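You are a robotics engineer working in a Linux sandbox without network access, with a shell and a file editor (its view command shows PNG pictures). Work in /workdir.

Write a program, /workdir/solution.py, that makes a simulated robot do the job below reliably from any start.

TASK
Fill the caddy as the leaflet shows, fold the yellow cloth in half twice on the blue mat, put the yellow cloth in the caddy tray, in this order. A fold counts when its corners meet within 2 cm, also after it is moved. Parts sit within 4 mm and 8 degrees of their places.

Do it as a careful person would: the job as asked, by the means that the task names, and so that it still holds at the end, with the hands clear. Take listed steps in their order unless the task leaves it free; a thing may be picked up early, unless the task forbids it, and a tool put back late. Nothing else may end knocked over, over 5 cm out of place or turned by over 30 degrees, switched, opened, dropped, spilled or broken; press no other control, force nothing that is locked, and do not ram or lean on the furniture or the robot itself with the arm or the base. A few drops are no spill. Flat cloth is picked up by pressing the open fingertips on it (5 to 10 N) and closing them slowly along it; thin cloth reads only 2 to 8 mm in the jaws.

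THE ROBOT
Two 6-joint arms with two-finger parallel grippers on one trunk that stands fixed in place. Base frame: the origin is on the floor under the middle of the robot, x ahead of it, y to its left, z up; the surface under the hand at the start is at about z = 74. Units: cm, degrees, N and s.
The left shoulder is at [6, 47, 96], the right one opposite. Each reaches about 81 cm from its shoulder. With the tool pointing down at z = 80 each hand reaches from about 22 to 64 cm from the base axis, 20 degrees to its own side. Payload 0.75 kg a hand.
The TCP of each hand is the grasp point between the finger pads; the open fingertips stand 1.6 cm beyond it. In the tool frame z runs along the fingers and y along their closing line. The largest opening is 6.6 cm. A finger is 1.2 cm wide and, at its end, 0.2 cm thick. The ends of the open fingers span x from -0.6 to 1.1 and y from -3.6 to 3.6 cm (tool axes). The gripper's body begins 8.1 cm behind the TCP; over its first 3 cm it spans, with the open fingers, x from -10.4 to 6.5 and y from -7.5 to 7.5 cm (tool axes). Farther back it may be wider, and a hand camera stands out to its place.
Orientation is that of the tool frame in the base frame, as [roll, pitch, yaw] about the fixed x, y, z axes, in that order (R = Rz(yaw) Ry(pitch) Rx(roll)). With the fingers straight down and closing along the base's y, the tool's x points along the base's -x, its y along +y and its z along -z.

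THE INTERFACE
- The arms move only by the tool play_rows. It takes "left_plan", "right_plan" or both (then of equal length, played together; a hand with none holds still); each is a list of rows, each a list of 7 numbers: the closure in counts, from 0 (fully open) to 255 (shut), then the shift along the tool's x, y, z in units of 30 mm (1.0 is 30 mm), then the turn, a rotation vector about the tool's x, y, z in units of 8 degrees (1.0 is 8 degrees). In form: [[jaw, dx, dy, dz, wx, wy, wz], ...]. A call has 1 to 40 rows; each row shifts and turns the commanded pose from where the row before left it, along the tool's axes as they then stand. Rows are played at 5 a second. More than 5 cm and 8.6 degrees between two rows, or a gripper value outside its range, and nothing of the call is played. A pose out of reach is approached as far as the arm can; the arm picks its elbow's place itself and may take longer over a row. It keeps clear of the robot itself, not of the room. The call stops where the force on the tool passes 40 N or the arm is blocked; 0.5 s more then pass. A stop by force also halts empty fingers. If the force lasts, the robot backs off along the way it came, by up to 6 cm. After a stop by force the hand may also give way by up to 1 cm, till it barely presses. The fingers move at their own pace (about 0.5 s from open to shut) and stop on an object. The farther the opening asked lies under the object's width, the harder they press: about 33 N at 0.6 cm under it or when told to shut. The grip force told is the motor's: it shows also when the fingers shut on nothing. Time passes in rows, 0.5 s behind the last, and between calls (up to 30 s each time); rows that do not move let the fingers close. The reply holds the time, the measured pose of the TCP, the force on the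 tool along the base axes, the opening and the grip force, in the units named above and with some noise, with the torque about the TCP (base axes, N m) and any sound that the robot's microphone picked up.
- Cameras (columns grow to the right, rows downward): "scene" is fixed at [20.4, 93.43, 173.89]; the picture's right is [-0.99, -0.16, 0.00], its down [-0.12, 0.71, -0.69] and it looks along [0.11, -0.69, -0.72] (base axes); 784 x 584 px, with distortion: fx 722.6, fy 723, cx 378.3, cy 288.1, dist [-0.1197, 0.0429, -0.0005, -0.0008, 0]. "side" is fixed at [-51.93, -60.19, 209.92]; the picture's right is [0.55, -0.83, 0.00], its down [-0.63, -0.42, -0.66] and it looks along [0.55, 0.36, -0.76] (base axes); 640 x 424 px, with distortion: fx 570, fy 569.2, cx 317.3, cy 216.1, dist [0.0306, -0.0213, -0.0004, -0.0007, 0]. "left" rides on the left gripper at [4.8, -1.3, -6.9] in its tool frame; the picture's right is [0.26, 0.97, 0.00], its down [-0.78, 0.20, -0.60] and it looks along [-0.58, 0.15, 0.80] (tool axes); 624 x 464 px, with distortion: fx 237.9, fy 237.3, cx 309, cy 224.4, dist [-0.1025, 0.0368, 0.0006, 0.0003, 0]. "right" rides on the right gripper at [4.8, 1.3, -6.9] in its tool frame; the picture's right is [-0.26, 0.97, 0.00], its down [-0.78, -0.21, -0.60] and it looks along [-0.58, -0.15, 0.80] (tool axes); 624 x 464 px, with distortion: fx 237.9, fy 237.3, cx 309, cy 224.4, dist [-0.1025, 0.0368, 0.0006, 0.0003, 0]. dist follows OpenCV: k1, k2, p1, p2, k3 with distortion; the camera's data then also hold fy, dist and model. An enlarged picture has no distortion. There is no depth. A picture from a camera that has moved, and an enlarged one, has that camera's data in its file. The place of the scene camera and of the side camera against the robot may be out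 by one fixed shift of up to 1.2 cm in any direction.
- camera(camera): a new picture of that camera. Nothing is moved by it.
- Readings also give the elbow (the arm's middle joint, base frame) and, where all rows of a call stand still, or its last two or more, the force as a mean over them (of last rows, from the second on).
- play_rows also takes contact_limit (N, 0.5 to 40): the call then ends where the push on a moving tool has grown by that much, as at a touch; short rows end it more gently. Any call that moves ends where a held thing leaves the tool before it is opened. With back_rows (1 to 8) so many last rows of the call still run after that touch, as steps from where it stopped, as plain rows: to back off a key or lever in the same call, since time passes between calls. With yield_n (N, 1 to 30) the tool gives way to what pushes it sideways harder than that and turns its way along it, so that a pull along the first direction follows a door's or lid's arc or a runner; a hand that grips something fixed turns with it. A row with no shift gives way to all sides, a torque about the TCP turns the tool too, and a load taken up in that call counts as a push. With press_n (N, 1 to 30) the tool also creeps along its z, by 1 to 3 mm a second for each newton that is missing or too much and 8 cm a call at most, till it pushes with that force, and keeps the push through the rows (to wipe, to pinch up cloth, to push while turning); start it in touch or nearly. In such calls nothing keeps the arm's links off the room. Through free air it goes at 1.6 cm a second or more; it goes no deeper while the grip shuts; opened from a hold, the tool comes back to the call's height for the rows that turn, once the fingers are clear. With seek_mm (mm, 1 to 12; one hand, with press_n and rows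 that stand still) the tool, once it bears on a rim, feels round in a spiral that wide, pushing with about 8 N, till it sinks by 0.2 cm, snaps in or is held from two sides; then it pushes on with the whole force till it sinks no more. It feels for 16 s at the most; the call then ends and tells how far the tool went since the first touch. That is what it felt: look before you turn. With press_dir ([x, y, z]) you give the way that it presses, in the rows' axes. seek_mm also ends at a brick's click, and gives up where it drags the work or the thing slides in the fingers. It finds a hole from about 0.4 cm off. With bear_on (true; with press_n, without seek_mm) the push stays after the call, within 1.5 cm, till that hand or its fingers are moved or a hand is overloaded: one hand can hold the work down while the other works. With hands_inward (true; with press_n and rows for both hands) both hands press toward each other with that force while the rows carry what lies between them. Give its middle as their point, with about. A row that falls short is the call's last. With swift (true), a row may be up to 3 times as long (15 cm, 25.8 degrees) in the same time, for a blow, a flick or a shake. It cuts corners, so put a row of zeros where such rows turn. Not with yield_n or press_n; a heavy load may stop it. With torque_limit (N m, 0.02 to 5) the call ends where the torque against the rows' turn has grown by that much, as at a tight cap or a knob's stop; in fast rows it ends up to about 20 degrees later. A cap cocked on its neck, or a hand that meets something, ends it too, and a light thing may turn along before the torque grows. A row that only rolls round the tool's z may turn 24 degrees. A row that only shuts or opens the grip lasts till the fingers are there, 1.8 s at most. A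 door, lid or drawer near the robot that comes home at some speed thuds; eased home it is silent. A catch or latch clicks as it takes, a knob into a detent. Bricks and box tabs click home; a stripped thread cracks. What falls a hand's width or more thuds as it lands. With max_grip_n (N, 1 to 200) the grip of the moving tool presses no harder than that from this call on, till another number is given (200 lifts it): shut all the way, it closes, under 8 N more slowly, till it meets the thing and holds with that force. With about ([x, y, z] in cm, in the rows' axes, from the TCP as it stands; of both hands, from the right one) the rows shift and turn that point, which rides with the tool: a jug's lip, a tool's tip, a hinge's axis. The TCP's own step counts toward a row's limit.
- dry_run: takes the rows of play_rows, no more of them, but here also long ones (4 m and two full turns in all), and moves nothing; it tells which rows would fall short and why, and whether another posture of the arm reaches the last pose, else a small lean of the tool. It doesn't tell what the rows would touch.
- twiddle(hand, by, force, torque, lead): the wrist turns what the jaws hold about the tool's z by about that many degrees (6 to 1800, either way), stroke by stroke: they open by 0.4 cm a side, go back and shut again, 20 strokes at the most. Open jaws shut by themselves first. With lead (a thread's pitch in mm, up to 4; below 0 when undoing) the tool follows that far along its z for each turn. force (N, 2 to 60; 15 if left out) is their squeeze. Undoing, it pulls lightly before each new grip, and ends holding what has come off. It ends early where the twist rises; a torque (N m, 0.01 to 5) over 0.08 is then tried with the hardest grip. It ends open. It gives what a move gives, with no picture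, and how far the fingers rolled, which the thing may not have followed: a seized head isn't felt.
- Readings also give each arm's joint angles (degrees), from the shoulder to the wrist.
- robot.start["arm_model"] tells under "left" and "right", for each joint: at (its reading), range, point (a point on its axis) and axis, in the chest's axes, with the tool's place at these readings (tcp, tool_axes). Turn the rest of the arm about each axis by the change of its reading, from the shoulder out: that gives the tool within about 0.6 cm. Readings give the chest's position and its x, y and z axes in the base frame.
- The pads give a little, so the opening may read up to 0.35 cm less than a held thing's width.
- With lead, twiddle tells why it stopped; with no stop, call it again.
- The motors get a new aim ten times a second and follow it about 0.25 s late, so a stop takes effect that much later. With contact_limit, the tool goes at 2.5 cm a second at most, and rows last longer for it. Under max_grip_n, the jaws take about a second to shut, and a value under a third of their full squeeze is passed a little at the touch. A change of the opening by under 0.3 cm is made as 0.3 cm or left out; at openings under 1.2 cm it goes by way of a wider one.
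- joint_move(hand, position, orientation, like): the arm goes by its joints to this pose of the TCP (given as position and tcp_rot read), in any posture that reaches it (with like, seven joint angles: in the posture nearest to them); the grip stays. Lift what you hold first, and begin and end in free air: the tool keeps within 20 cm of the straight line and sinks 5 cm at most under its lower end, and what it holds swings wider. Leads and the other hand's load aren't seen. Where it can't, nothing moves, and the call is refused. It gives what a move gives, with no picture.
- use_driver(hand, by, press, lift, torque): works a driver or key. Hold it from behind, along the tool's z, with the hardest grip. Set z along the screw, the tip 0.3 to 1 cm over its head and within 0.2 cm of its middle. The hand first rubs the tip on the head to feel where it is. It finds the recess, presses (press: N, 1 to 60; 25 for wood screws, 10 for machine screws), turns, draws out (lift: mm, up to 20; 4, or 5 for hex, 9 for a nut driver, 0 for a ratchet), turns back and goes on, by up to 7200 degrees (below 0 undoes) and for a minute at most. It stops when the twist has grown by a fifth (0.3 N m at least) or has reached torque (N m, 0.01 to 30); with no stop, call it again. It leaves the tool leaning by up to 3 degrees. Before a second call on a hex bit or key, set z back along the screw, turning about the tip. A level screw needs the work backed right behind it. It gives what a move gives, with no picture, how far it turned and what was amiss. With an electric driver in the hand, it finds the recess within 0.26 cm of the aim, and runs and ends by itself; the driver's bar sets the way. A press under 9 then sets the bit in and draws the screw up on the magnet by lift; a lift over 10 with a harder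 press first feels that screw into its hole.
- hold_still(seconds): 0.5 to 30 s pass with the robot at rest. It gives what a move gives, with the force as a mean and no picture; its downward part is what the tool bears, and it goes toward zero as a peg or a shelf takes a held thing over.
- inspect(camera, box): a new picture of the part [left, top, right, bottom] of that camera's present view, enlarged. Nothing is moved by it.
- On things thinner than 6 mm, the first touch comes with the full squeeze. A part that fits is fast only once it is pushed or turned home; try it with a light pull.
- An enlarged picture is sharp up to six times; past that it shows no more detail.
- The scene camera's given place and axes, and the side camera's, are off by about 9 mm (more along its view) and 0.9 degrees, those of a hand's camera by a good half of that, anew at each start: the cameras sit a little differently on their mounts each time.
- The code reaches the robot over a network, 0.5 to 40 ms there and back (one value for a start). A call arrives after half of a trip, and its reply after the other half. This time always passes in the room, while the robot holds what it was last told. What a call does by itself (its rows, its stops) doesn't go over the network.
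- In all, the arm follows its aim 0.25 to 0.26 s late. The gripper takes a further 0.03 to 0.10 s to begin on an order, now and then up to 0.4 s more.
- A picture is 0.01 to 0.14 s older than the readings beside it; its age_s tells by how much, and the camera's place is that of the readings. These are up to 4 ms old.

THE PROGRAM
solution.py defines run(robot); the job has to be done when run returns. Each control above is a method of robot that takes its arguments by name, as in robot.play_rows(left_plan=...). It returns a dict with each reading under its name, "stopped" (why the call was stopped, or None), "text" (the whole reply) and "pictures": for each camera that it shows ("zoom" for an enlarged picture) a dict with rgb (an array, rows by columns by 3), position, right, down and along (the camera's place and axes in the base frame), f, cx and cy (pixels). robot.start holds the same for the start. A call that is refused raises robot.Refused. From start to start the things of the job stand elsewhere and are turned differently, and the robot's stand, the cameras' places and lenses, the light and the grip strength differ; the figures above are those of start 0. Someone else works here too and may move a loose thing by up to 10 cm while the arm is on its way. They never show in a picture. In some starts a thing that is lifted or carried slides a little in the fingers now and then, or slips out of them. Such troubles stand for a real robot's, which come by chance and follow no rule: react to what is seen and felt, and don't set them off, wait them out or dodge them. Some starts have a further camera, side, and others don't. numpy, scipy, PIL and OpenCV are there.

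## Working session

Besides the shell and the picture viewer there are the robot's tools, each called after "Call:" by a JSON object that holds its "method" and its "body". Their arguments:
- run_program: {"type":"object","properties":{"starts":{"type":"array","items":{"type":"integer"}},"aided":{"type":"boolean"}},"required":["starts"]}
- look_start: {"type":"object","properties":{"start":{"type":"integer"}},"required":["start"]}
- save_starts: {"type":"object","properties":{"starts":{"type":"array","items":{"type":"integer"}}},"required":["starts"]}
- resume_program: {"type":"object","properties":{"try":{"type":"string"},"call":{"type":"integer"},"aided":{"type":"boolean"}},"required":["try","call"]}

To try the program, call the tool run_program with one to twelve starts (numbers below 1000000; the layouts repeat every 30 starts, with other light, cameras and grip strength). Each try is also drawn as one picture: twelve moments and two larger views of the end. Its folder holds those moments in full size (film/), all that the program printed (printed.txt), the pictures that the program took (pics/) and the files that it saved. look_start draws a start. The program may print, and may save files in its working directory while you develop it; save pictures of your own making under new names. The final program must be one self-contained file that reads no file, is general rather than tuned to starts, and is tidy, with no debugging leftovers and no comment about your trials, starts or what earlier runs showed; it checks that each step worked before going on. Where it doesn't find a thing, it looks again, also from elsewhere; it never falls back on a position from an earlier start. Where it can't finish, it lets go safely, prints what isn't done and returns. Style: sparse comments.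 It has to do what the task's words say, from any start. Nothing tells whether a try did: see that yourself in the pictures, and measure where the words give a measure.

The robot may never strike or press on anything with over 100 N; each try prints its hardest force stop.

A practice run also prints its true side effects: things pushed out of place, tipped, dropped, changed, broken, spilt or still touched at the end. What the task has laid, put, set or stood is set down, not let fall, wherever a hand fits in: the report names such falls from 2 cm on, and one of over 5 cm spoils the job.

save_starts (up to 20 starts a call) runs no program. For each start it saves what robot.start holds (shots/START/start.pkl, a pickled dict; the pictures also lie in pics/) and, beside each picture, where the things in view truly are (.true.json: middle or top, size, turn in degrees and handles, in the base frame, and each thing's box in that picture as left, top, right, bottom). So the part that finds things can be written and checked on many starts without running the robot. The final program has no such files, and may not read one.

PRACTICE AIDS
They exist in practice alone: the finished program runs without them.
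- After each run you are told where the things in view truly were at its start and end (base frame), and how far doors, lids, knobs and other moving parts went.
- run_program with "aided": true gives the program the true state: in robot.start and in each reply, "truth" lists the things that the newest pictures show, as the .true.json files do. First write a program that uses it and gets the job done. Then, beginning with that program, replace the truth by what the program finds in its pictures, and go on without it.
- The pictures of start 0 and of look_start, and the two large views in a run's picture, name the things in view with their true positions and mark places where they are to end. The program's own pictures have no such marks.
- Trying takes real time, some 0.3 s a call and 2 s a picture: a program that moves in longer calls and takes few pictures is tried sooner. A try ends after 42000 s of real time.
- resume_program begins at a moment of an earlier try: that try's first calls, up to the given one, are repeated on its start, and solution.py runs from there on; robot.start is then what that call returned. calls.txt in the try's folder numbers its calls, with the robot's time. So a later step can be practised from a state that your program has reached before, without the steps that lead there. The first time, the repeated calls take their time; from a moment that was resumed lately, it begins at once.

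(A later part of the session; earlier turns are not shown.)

View /workdir/view/a.png

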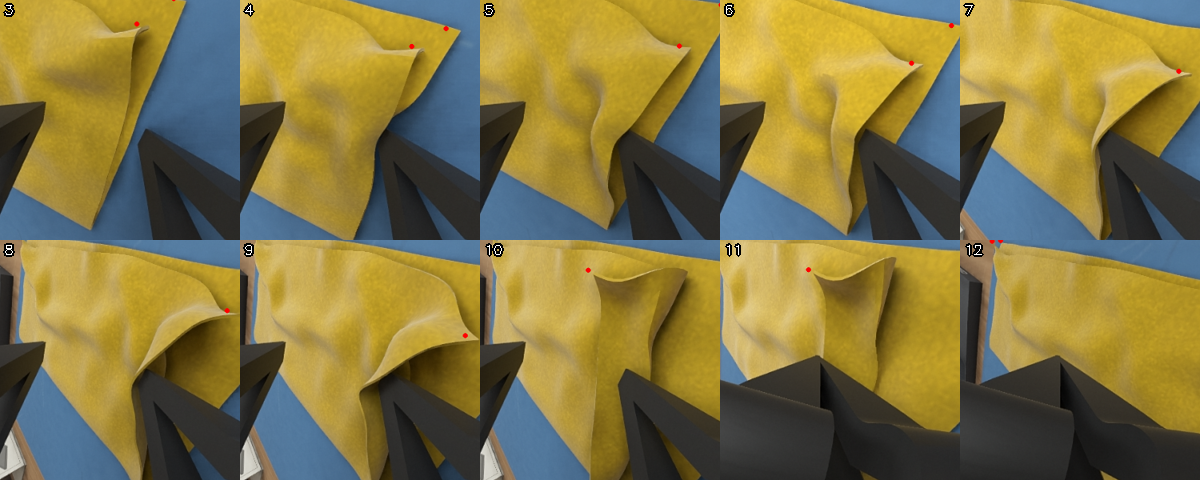

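```bash
cd /workdir && wc -l src/*.py && cat src/p1_core.py src/p2_view.py
```

```text
  315 src/p1_core.py
  114 src/p2_view.py
  258 src/p3_survey.py
  110 src/p4_items.py
   78 src/p4b_table.py
  255 src/p5_caddy.py
  180 src/p6_cloth.py
  484 src/p7_fold.py
 1794 total
"""Fill the caddy, fold the yellow cloth twice on the mat and lay it in the caddy's tray.

Lengths are in cm and angles in degrees. A tool pose is [x, y, z, lean_x, lean_y, spin]:
the fingers point down, are spun about the vertical and then lean toward (lean_x, lean_y).
"""
from collections import namedtuple
from contextlib import suppress
from itertools import product

import cv2
import numpy as np
from scipy import ndimage
from scipy.spatial import KDTree
from scipy.spatial.transform import Rotation

TABLE = 74.0
MAT_TOP = TABLE + 0.15
MAT_SIZE = np.array([40.0, 37.0])
MAT_COLOUR = np.float32([74, 104, 135])
CADDY_SIZE = np.array([24.0, 26.8])
WALL_TOP = TABLE + 2.2
RIM = TABLE + 3.0
FLOOR = TABLE + 0.4
WELL_ROW = 10.4
STAND_FRONT, STAND_TOP = 17.5, 83.0

# In the leaflet's order. Each is a round body with a cap; well is its place along the caddy's row.
Item = namedtuple("Item", "name colour label width shoulder cap cap_width height well")
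ITEMS = (
    Item("air duster", "red", "red", 4.4, 9.6, "red", 1.4, 11.8, -8.6),
    Item("putty pot", "green", "green", 3.8, 5.6, "green", 3.8, 5.6, -3.2),
    Item("screen spray", "teal", "teal", 3.2, 7.8, "white", 1.7, 10.6, 1.6),
    Item("swab tube", "white", "dark", 2.7, 8.1, "white", 2.7, 8.1, 5.9),
    Item("keyboard brush", "orange", "orange", 2.2, 5.4, "dark", 1.8, 7.7, 9.7),
)


class Trouble(Exception):
    """A step did not work."""


# ---------------------------------------------------------------- geometry

def first(pair):
    return pair[0]


def norm(v):
    return np.linalg.norm(v, axis=-1)


def unit(v):
    return np.asarray(v) / np.maximum(norm(v), 1e-9)[..., None]


def heading(angle):
    return np.stack([np.cos(np.radians(angle)), np.sin(np.radians(angle))], -1)


def bearing(v):
    return np.degrees(np.arctan2(v[..., 1], v[..., 0]))


def left_of(v):
    return np.stack([-v[..., 1], v[..., 0]], -1)


def wrap(angle, period=360):
    return (angle + period / 2) % period - period / 2


def at_height(xy, z):
    xy = np.asarray(xy, float)[..., :2]
    return np.concatenate([xy, np.broadcast_to(np.asarray(z)[..., None], xy[..., :1].shape)], -1)


def placed(place, points):
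    """Points of a thing that stands at place = [x, y, yaw], in the base frame."""
    points = np.array(points, float)
    ex = heading(place[2])
    points[..., :2] = place[:2] + points[..., :1] * ex + points[..., 1:2] * left_of(ex)
    return points


def rot(vector):
    return Rotation.from_rotvec(np.radians(vector)).as_matrix()


def frame(position, axes):
    out = np.zeros(np.shape(axes)[:-2] + (4, 4))
    out[..., :3, :3], out[..., :3, 3], out[..., 3, 3] = axes, position, 1
    return out


def pose(xy, z, spin, lean=(0, 0)):
    return np.array([xy[0], xy[1], z, lean[0], lean[1], spin], float)


def shifted(tool, xy=(0, 0), z=0):
    return tool + [xy[0], xy[1], z, 0, 0, 0]


def pose_frame(tool):
    return frame(tool[:3], rot([tool[4], -tool[3], 0]) @ rot([0, 0, tool[5]]) @ np.diag([-1, 1, -1]))


def frame_pose(matrix):
    along = matrix[:3, 2]
    lean = unit(along[:2]) * np.degrees(np.arctan2(norm(along[:2]), -along[2]))
    spin = bearing(-rot([-lean[1], lean[0], 0]) @ matrix[:3, 0])
    return np.r_[matrix[:3, 3], lean, spin]


def robust_fit(misfit, start, mean, spread, noise, rounds=6):
    """Gauss-Newton with a Gaussian prior and Cauchy weights. Gives the fit and its covariance."""
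    x = np.array(start, float)
    prior = 1 / np.asarray(spread, float) ** 2
    for _ in range(rounds):
        r = misfit(x)
        slope = np.stack([(misfit(x + 1e-3 * e) - r) / 1e-3 for e in np.eye(len(x))], 1)
        step = np.zeros(len(x))
        for _ in range(4):
            left = r + slope @ step
            scale = 2 * max(noise, np.median(np.abs(left)))
            weight = 1 / (1 + (left / scale) ** 2) / noise ** 2
            normal = slope.T @ (weight[:, None] * slope) + np.diag(prior)
            step = -np.linalg.solve(normal, slope.T @ (weight * r) + prior * (x - mean))
        x += step
        if np.abs(slope @ step).max() < 0.1 * noise:
            break
    return x, np.linalg.inv(normal)


# ---------------------------------------------------------------- arms

class Arm:
    """One arm. Its poses are true ones: the readings corrected by the fitted errors."""

    UPPER, CRANK, FORE, HAND = 30.585, 11.227, 30.0, 19.98
    OPEN = 6.6
    FRICTION = np.array([0.15, 1.0, 0.4, 0.2, 0.25, 0.15])
    # joint zeros, shift and tilt of the base, shift and turn of the camera
    ERROR_SPREAD = np.array([1, 1, 1, 3, 3, 3, .5, .5, .15, .3, .3, .6, .6, .6, .4, .4, .4])

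    def __init__(self, robot, name):
        self.robot, self.name = robot, name
        self.side = 1 if name == "left" else -1
        self.shoulder = np.array([6.0, 47.0 * self.side, 96.0])
        self.error = np.zeros(len(self.ERROR_SPREAD))
        self.balance = np.ones(3, np.float32)
        self.lead = np.zeros(6)
        self.note(robot.start)
        self.opening = self.OPEN if self.grip < 5 else 0.0

    def note(self, reply):
        def read(key):
            return np.array(reply[f"{self.name}_{key}"], float)
        self.joints = np.delete(read("joint angles"), 2)
        self.joints[[0, 3, 5]] *= -self.side
        self.reading = frame(read("position"),
                             Rotation.from_euler("xyz", read("tcp_rot"), degrees=True).as_matrix())
        self.gap, self.grip, self.force = read("finger_gap"), read("grasp_force"), read("force")

    def chain(self, joints):
        waist, upper, elbow, twist, pitch, roll = np.moveaxis(np.radians(joints), -1, 0)
        bent, fore = upper + np.radians(self.CRANK), upper + elbow
        out = self.UPPER * np.sin(bent) + self.FORE * np.sin(fore)
        up = self.UPPER * np.cos(bent) + self.FORE * np.cos(fore)
        axes = (Rotation.from_euler("ZY", np.stack([waist, fore], -1))
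                * Rotation.from_euler("ZYZ", np.stack([twist, pitch, roll], -1))).as_matrix()
        wrist = self.shoulder + np.stack([out * np.cos(waist), out * np.sin(waist), up], -1)
        return frame(wrist + self.HAND * axes[..., 2], axes)

    def base(self, error):
        tilt = rot([error[9], error[10], 0])
        return frame(self.shoulder + error[6:9] - tilt @ self.shoulder, tilt)

    def corrected(self, joints, reading, error):
        return (self.base(error) @ self.chain(joints + error[:6])
                @ np.linalg.inv(self.chain(joints)) @ reading)

    def camera(self, joints, reading, error):
        return self.corrected(joints, reading, error) @ frame(error[11:14], rot(error[14:]))

    @property
    def tool(self):
        return self.corrected(self.joints, self.reading, self.error)

    @property
    def pose(self):
        return self.unwound(frame_pose(self.tool))

    def outward(self, point):
        return unit(np.asarray(point)[..., :2] - self.shoulder[:2])

    def unwound(self, tool):
        ahead = bearing(self.outward(tool))
        return np.r_[tool[:5], ahead + wrap(tool[5] - ahead)]

    def stretch(self, tool):
        """How far the wrist is from the shoulder in this pose."""
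        target = np.linalg.inv(self.base(self.error)) @ pose_frame(tool)
        return norm(target[:3, 3] - self.HAND * target[:3, 2] - self.shoulder)

    def joints_for(self, tool):
        target = np.linalg.inv(self.base(self.error)) @ pose_frame(tool)
        wrist = target[:3, 3] - self.HAND * target[:3, 2] - self.shoulder
        a, b, c = self.UPPER, self.FORE, min(norm(wrist), self.UPPER + self.FORE - 0.02)
        waist = bearing(wrist)
        upper = np.degrees(np.arctan2(norm(wrist[:2]), wrist[2])
                           - np.arccos((a * a + c * c - b * b) / (2 * a * c))) - self.CRANK
        elbow = np.degrees(np.arccos((c * c - a * a - b * b) / (2 * a * b))) + self.CRANK
        hand = rot([0, -upper - elbow, 0]) @ rot([0, 0, -waist]) @ target[:3, :3]
        twist = bearing(hand[:, 2])
        hand = rot([0, 0, -twist]) @ hand
        pitch, roll = np.degrees(np.arctan2([hand[0, 2], hand[1, 0]], [hand[2, 2], hand[1, 1]]))
        return np.array([waist, upper, elbow, twist, pitch, roll]) - self.error[:6]

    def reaches(self, tool, stretch=59.0):
        joints = self.joints_for(tool)
        return (22 < self.stretch(tool) < stretch and 12 < joints[4] < 120
                and abs(joints[3]) < 140 and abs(joints[5]) < 165)

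    def turning(self, start, end, count):
        """Poses on which each joint turns evenly, so that the wrist never passes through straight."""
        joints = np.linspace(self.joints_for(start), self.joints_for(end), count + 1)[1:] + self.error[:6]
        return [frame_pose(matrix) for matrix in self.base(self.error) @ self.chain(joints)]

    def leg(self, start, end, count):
        line = list(np.linspace(start, end, count + 1)[1:])
        return line if min(self.joints_for(tool)[4] for tool in line) > 10 else self.turning(start, end, count)

    def aims(self, path):
        """Joint aims for a path, each running ahead by what the joint's friction holds back."""
        joints = np.unwrap([self.joints_for(tool) for tool in [self.pose, *path]], period=360, axis=0)
        aims = [joints[0] + self.lead]
        for before, after in zip(joints, joints[1:]):
            self.lead = np.clip(self.lead + 3 * (after - before), -self.FRICTION, self.FRICTION)
            aims.append(after + self.lead)
        return np.array(aims)

    def row(self, step=(0, 0, 0, 0, 0, 0)):
        return [float(np.clip(255 * (1 - self.opening / self.OPEN), 0, 255)), *map(float, step)]

    def play(self, rows, **options):
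        reply = self.robot.play_rows(**{f"{self.name}_plan": rows}, **options)
        self.note(reply)
        return reply

    def move(self, *stops, step=4.0, **options):
        poses, path = [self.pose, *map(self.unwound, stops)], []
        for start, end in zip(poses, poses[1:]):
            path += self.leg(start, end, row_count(end - start, step))
        return follow({self: path}, **options)

    def swing(self, tool, wait=1):
        count = int(np.abs(self.joints_for(tool) - self.joints_for(self.pose)).max() / 8) + 1
        return follow({self: self.turning(self.pose, tool, count)}, wait=wait)

    def untangle(self):
        """Go back to the first posture if the wrist has flipped over."""
        if self.joints[4] < 0 or abs(self.joints[3]) > 150:
            self.play([self.row([*self.tool[2, :3], 0, 0, 0])] * 4)
            home = [list(self.robot.start[f"{self.name}_{key}"]) for key in ("position", "tcp_rot", "joint angles")]
            self.note(self.robot.joint_move(hand=self.name, position=home[0], orientation=home[1], like=home[2]))

    def settle(self, tool, within=0.12, tries=8, point=(0, 0, 0), height=None):
        """Correct until the given point of the tool is where this pose would have it."""
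        for _ in range(tries):
            off = ((self.tool - pose_frame(tool)) @ [*point, 1])[:3]
            if norm(off[:2]) < within and abs(off[2]) < (height or 2 * within):
                return True
            self.move(tool, wait=1)
        return False

    def press(self, rows, force, **options):
        down = [float(part) for part in -self.tool[2, :3]]
        return self.play(rows, press_n=force, press_dir=down, **options)

    def jaws(self, opening, rows=1, wait=2, **options):
        plan = []
        for self.opening in np.linspace(self.opening, opening, rows + 1)[1:]:
            plan.append(self.row())
        return self.play(plan + [self.row()] * wait, **options)


def row_count(ways, step):
    return np.maximum(norm(ways[..., :3]) / step, norm(ways[..., 3:]) / 7).astype(int) + 1


def steps_between(frames):
    local = np.linalg.inv(frames[:-1]) @ frames[1:]
    turns = Rotation.from_matrix(local[:, :3, :3]).as_rotvec(degrees=True)
    return np.c_[local[:, :3, 3] / 3, turns / 8]


def follow(paths, wait=0, **options):
    """Move one or both arms along paths of equal length. Gives why it stopped, or None."""
    aims = {arm: arm.aims(path) for arm, path in paths.items()}
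    steps = np.array([steps_between(arm.chain(aim)) for arm, aim in aims.items()])
    turns = np.abs(np.diff(list(aims.values()), axis=1)).max(-1)
    parts = np.max([norm(steps[..., :3]) / 1.6, norm(steps[..., 3:]), turns / 25], (0, 1)).astype(int) + 1
    plans = {}
    for arm, aim in aims.items():
        fine = [aim[:1]] + [np.linspace(a, b, n + 1)[1:] for a, b, n in zip(aim, aim[1:], parts)]
        rows = [arm.row(step) for step in steps_between(arm.chain(np.concatenate(fine)))]
        plans[f"{arm.name}_plan"] = rows + [arm.row()] * wait
    for row in range(0, parts.sum() + wait, 40):
        reply = arm.robot.play_rows(**{k: rows[row:row + 40] for k, rows in plans.items()}, **options)
        for arm in paths:
            arm.note(reply)
        if reply["stopped"]:
            return reply["stopped"]
    return None


# ---------------------------------------------------------------- pictures

def sample(image, pixels):
    flat = np.asarray(pixels, np.float32).reshape(-1, 2)
    padded = np.resize(flat, (len(flat) // 1024 + 1, 1024, 2))
    values = cv2.remap(np.asarray(image, np.float32), padded, None, cv2.INTER_LINEAR)
    values = values.reshape((-1,) + image.shape[2:])[:len(flat)]
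    return values.reshape(np.shape(pixels)[:-1] + image.shape[2:])


def disc(radius):
    y, x = np.mgrid[-int(radius):int(radius) + 1, -int(radius):int(radius) + 1]
    return (np.hypot(x, y) <= radius).astype(np.uint8)


def grid(centre, half, cell):
    ticks = np.arange(-round(half / cell), round(half / cell) + 1) * cell
    return np.stack(np.meshgrid(centre[0] + ticks, centre[1] + ticks), -1)


class View:
    """A picture from a hand's camera."""

    def __init__(self, arm, picture):
        self.arm, self.joints = arm, arm.joints
        axes = Rotation.from_matrix(np.transpose([picture[k] for k in ("right", "down", "along")]))
        self.reading = frame(picture["position"], axes.as_matrix())
        self.focal = np.array([picture["f"], picture.get("fy", picture["f"])])
        self.centre = np.array([picture["cx"], picture["cy"]])
        self.dist = np.array(picture.get("dist", np.zeros(5)), float)
        self.raw = cv2.GaussianBlur(np.asarray(picture["rgb"], np.float32), (0, 0), 0.7)
        self.size = np.array(self.raw.shape[1::-1])
        self.masks = {}

    @property
    def rgb(self):
        return self.raw * self.arm.balance

    @property
    def frame(self):
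        return self.arm.camera(self.joints, self.reading, self.arm.error)

    def project(self, points, camera=None):
        camera = self.frame if camera is None else camera
        local = (points - camera[:3, 3]) @ camera[:3, :3]
        x, y = np.moveaxis(np.clip(local[..., :2] / np.maximum(local[..., 2:], 0.01), -4, 4), -1, 0)
        k1, k2, p1, p2 = self.dist[:4]
        r = x * x + y * y
        gain = 1 + k1 * r + k2 * r * r + 2 * (p1 * y + p2 * x)
        return np.stack([x * gain + p2 * r, y * gain + p1 * r], -1) * self.focal + self.centre

    def rays(self, pixels):
        """Undistorted directions in the camera's axes, with z = 1."""
        seen = (np.asarray(pixels, float) - self.centre) / self.focal
        rays = at_height(seen, 1.0)
        for _ in range(12):
            rays[..., :2] += 0.8 * (seen - (self.project(rays, np.eye(4)) - self.centre) / self.focal)
        return rays

    def on_level(self, pixels, z):
        camera = self.frame
        rays = self.rays(pixels) @ camera[:3, :3].T
        return (camera[:3, 3] + rays * (z - camera[2, 3]) / rays[..., 2:])[..., :2]

    def shows(self, pixels, margin=2):
        return ((pixels >= margin) & (pixels <= self.size - 1 - margin)).all(-1)

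    def mask(self, colour):
        if self.masks.get(colour, (None,))[0] is not self.arm.balance:
            self.masks[colour] = self.arm.balance, self.classify(colour)
        return self.masks[colour][1]

    def classify(self, colour):
        r, g, b = np.moveaxis(np.log(self.rgb + 8), -1, 0)
        red, blue, light = r - g, b - g, self.rgb.max(-1)
        grey = (np.abs(red - 0.08) < 0.25) & (np.abs(blue + 0.03) < 0.27)
        return {
            "blue": lambda: (blue - red > 0.4) & (red < -0.15) & (blue > 0.12),
            "wood": lambda: (red + 0.45 * blue > 0.08) & (red < 0.6) & (blue < -0.1),
            "straw": lambda: (red + 0.42 * blue < 0.06) & (np.abs(red - 0.25) < 0.25) & (blue < -0.24),
            "yellow": lambda: self.mask("straw") & ((light > 150) | (blue < -0.6)),
            "red": lambda: (red > 0.6) & (blue > -0.35),
            "green": lambda: (red < -0.12) & (blue < -0.3),
            "teal": lambda: (red < -0.35) & (np.abs(blue) < 0.25),
            "orange": lambda: (red > 0.42) & (blue < -0.48),
            "white": lambda: grey & (light > 150),
            "dark": lambda: grey & (light < 125),
        }[colour]()

    def tint(self, colour):
        return self.rgb @ np.float32({
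            "red": (1, -0.5, -0.5), "green": (-0.6, 1.3, -0.7), "teal": (-1, 0.5, 0.5),
            "white": (0.2, 0.2, 0.2), "orange": (0.8, 0, -0.8)}[colour])


def look(arm):
    return View(arm, arm.robot.camera(camera=arm.name)["pictures"][arm.name])


def magnify(view, point, radius):
    """An enlarged picture of what lies within the radius of the point."""
    half = radius * view.focal[0] / norm(point - view.frame[:3, 3])
    centre = np.clip(view.project(point), half, view.size - half)
    box = [int(edge) for edge in (*(centre - half), *(centre + half))]
    return View(view.arm, view.arm.robot.inspect(camera=view.arm.name, box=box)["pictures"]["zoom"])


def facing(point, distance, spin, lean=(0, 0)):
    """The pose from which the hand's camera sees the point clear of the fingers."""
    tool = pose(point, point[2], spin, lean)
    tool[:3] -= pose_frame(tool)[:3, :3] @ [4.8 - 0.2 * distance, 0, distance - 6.9]
    return tool
```

```bash
cd /workdir && cat src/p6_cloth.py
```

```text
# ---------------------------------------------------------------- seeing and holding cloth

CLOTH = 29.3
TIP = 1.6

Corner = namedtuple("Corner", "point inward blunt")


class Patch:
    """The cloth as it lies on the table, seen from above."""

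    CELL = 0.15

    def __init__(self, views, near, level=MAT_TOP + 0.3, grounds=("blue", "wood")):
        spots = grid(near, 45, self.CELL)
        yellow, ground = np.zeros((2,) + spots.shape[:2], bool)
        for view in views:
            pixels = view.project(at_height(spots, level))
            yellow |= sample(view.mask("yellow"), pixels) > 0.5
            ground |= sample(sum(map(view.mask, grounds)) > 0, pixels) > 0.5
        ground = cv2.morphologyEx(np.uint8(ground), cv2.MORPH_OPEN, disc(2)) > 0
        mask = ndimage.binary_fill_holes(largest(cv2.morphologyEx(np.uint8(yellow & ~ground), cv2.MORPH_CLOSE, disc(2))))
        self.points, self.area = spots[mask], mask.sum() * self.CELL ** 2
        if self.area < 15:
            raise Trouble("the cloth is not in view")
        columns, rows = cv2.findContours(np.uint8(mask), cv2.RETR_EXTERNAL, cv2.CHAIN_APPROX_NONE)[0][0][:, 0].T
        self.middle, self.rim = self.points.mean(0), spots[rows, columns]
        self.bare = cv2.dilate(np.uint8(ground), disc(5))[rows, columns] > 0
        self.tree = KDTree(self.points)

    def inward(self, point, radius=4):
        return unit(self.points[self.tree.query_ball_point(point, radius)].mean(0) - point)

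    def corner(self, way, near=None, span=np.inf):
        """Where the rim's sides meet. Blunt tells how unlike a square corner it is: 1 is 12 degrees or 0.6 cm amiss."""
        point = self.farthest(way, near, span)
        rim = np.roll(self.rim, -norm(self.rim - point).argmin(), 0) - point
        sides = [side[np.abs(np.maximum.accumulate(norm(side)) - 3.7) < 2] for side in (rim, rim[::-1])]
        if min(map(len, sides)) < 5:
            return Corner(point, -unit(way), np.inf)
        ways = np.array([unit((norm(side) - norm(side).mean()) @ side) for side in sides])
        normals = left_of(ways)
        vertex = np.linalg.lstsq(normals, [side.mean(0) @ n for side, n in zip(sides, normals)], rcond=None)[0]
        blunt = max(abs(np.degrees(np.arcsin(ways[0] @ ways[1]))) / 12, (norm(rim - vertex).min() - 0.2) / 0.6)
        if blunt > 1.5:
            return Corner(point, self.inward(point), blunt)
        return Corner(point + vertex, unit(ways.sum(0)), blunt)

    def farthest(self, way, near=None, span=np.inf):
        rim = self.rim if near is None else self.rim[self.bare & (norm(self.rim - near) < span)]
        if not len(rim):
            raise Trouble("the cloth's corner is not where it was")
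        return rim[rim @ unit(way) > (rim @ unit(way)).max() - 0.1].mean(0)

    def extent(self, way):
        return np.ptp(self.rim @ way)


def largest(mask):
    labels, _ = ndimage.label(mask)
    return labels == 1 + np.bincount(labels.ravel(), minlength=2)[1:].argmax()


def lowest_corner(views, grip):
    """A point a little above the lowest one of the cloth that hangs from the grip."""
    heights = np.arange(max(grip[2] - 1.45 * CLOTH, RIM + 2), grip[2] - 0.3 * CLOTH, 0.3)
    spots = np.array([at_height(grid(grip, 13, 0.3), z) for z in heights])
    votes, fingers = np.zeros(spots.shape[:3]), np.all([view.mask("dark") for view in views], 0)
    for view in views:
        near = cv2.dilate(cv2.erode(np.uint8(view.mask("yellow")), disc(1)), disc(16))
        yellow = cv2.dilate(cv2.erode(near & view.mask("straw"), disc(1)), disc(3))
        votes += sample(np.maximum(yellow, 0.6 * fingers), view.project(spots))
    hull = spots[largest(votes > 2.5)]
    if len(hull) < 300:
        raise Trouble("the hanging cloth's lowest corner was not seen")
    tip = np.median(hull[hull[:, 2] < hull[0, 2] + 0.1], 0)
    return tip + 2.0 * unit(hull[norm(hull - tip) < 3.5].mean(0) - tip)


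def fingertips(arm):
    return (arm.tool @ [0, 0, TIP, 1])[:3]


def check_hold(*arms):
    for arm in arms:
        if arm.gap < 0.035:
            raise Trouble(f"the {arm.name} hand does not hold the cloth")


def hand_cloud(arm, tool):
    matrix, wrist = pose_frame(tool), backed(tool, arm.HAND)[:3]
    way = at_height(-arm.outward(wrist), 0.5)
    forearm = wrist + block((0, 12), (-3, 3), (-3, 3)) @ [way, at_height(left_of(way), 0), (0, 0, 1)]
    return np.concatenate([hand_points(arm.OPEN) @ matrix[:3, :3].T + matrix[:3, 3], forearm])


def dangling(arm, point, spin, lean=(0, 0)):
    """The pose with the fingertips at this point in the air, leaning farther out only where it must."""
    out = arm.outward(point)
    most = min(48 + 3 * (point[2] - TABLE), 90) - lean @ out
    for short in range(30):
        for tilt in sorted(np.arange(-40, max(most, 1), 3), key=abs):
            tool = backed(pose(point[:2] - short * out, point[2], spin, lean + tilt * out), TIP)
            if arm.stretch(tool) < 60 and arm.reaches(tool, 57.5 + norm(tool[3:5]) / 18):
                return tool
    raise Trouble(f"the {arm.name} hand cannot hold the cloth there")


def level(point, way, back=0):
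    """The pose with level fingers that point this way, at the point or so far short of it."""
    return backed(pose(point, point[2], way, 90 * heading(way)), back)


def rolled(point, yaw, roll=0, tilt=0):
    """The pose with the fingertips on the point and the wrist rolled to the right and tilted back."""
    axes = rot([0, 0, yaw]) @ rot([roll, 0, 0]) @ rot([0, -tilt, 0]) @ np.diag([-1, 1, -1])
    return backed(frame_pose(frame(point, axes)), TIP)


def scooping(xy, z, yaw, roll, tilt):
    """The rolled pose, half open, whose lower fingertip is this high over the mat."""
    lower = rolled(at_height(xy, MAT_TOP + 0.15 + 0.5 * np.sin(np.radians(tilt)) + z), yaw, roll, tilt)
    return np.r_[(pose_frame(lower) @ [0, 1.7, 0, 1])[:3], lower[3:]]


def sweep(stops, step=3.0, wait=1):
    """Move one or both hands through their stops, keeping time with each other."""
    legs = {arm: [arm.pose, *map(arm.unwound, poses)] for arm, poses in stops.items()}
    counts = row_count(np.diff(list(legs.values()), axis=1), step).max(0)
    paths = {arm: sum(map(arm.leg, poses, poses[1:], counts), []) for arm, poses in legs.items()}
    holders = [arm for arm in paths if arm.opening == 0 and arm.gap > 0.08]
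    for _ in range(4):
        stopped = follow(paths, wait=wait)
        if not stopped:
            return
        check_hold(*holders)
        if "left the tool" not in stopped:
            break
        done = sum(norm(np.array(path)[:, :3] - arm.pose[:3]) for arm, path in paths.items()).argmin()
        paths = {arm: path[done:] for arm, path in paths.items()}
    raise Trouble("a move was stopped")


def work_jaws(arm, opening, way, force):
    """Press the fingertips down level, then open or close them along the table while the hand goes this way."""
    arm.press([arm.row()] * 5, force)
    mark('pressed', arm, tool=arm.pose)  # dev
    rows = [arm.row((0, 0, 0, -np.degrees(arm.tool[2, 1] / arm.tool[2, 2]) / 8, 0, 0)), arm.row()]
    step = np.r_[at_height(way, 0) @ arm.tool[:3, :3] / 3 / 5, 0, 0, 0]
    for arm.opening in np.linspace(arm.opening, opening, 6)[1:]:
        rows.append(arm.row(step))
    if arm.press(rows + [arm.row()], force)["stopped"]:
        arm.jaws(opening)


def pinch(arm, tool, openings, inward=(0, 0)):
    """Pinch up cloth, from ever wider openings until it holds. A narrow one takes only the top layer.

    With inward, the pose is that of the outer finger, and the inner one stands still. Gives the opening."""
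    for opening in openings:
        arm.opening, half = opening, opening / 2 * np.array(inward)
        sweep({arm: [shifted(tool, half, 1.5)]})
        arm.settle(shifted(tool, half, 0.5), 0.2, 3, height=0.4)
        work_jaws(arm, 0, half, P['force'])
        arm.move(shifted(arm.pose, z=1), shifted(arm.pose, z=2.2), step=1, wait=1)
        mark('pinched', arm, opening=opening, gap=10 * arm.gap)  # dev
        if arm.gap > 0.11:
            return opening
    arm.jaws(opening)
    raise Trouble(f"the {arm.name} hand does not get hold of the cloth")


def release(*arms, way=(0, 0)):
    for arm in arms:
        arm.opening = 2.5
    sweep({arm: [arm.pose] * 2 for arm in arms})
    ways = {arm: way - (2 + norm(way)) * arm.outward(arm.pose) * (arm.stretch(arm.pose) > 58) for arm in arms}
    follow({arm: [shifted(arm.pose, min(z / 4, 1) * ways[arm], z) for z in (2, 4, 7, 11)] for arm in arms})
```

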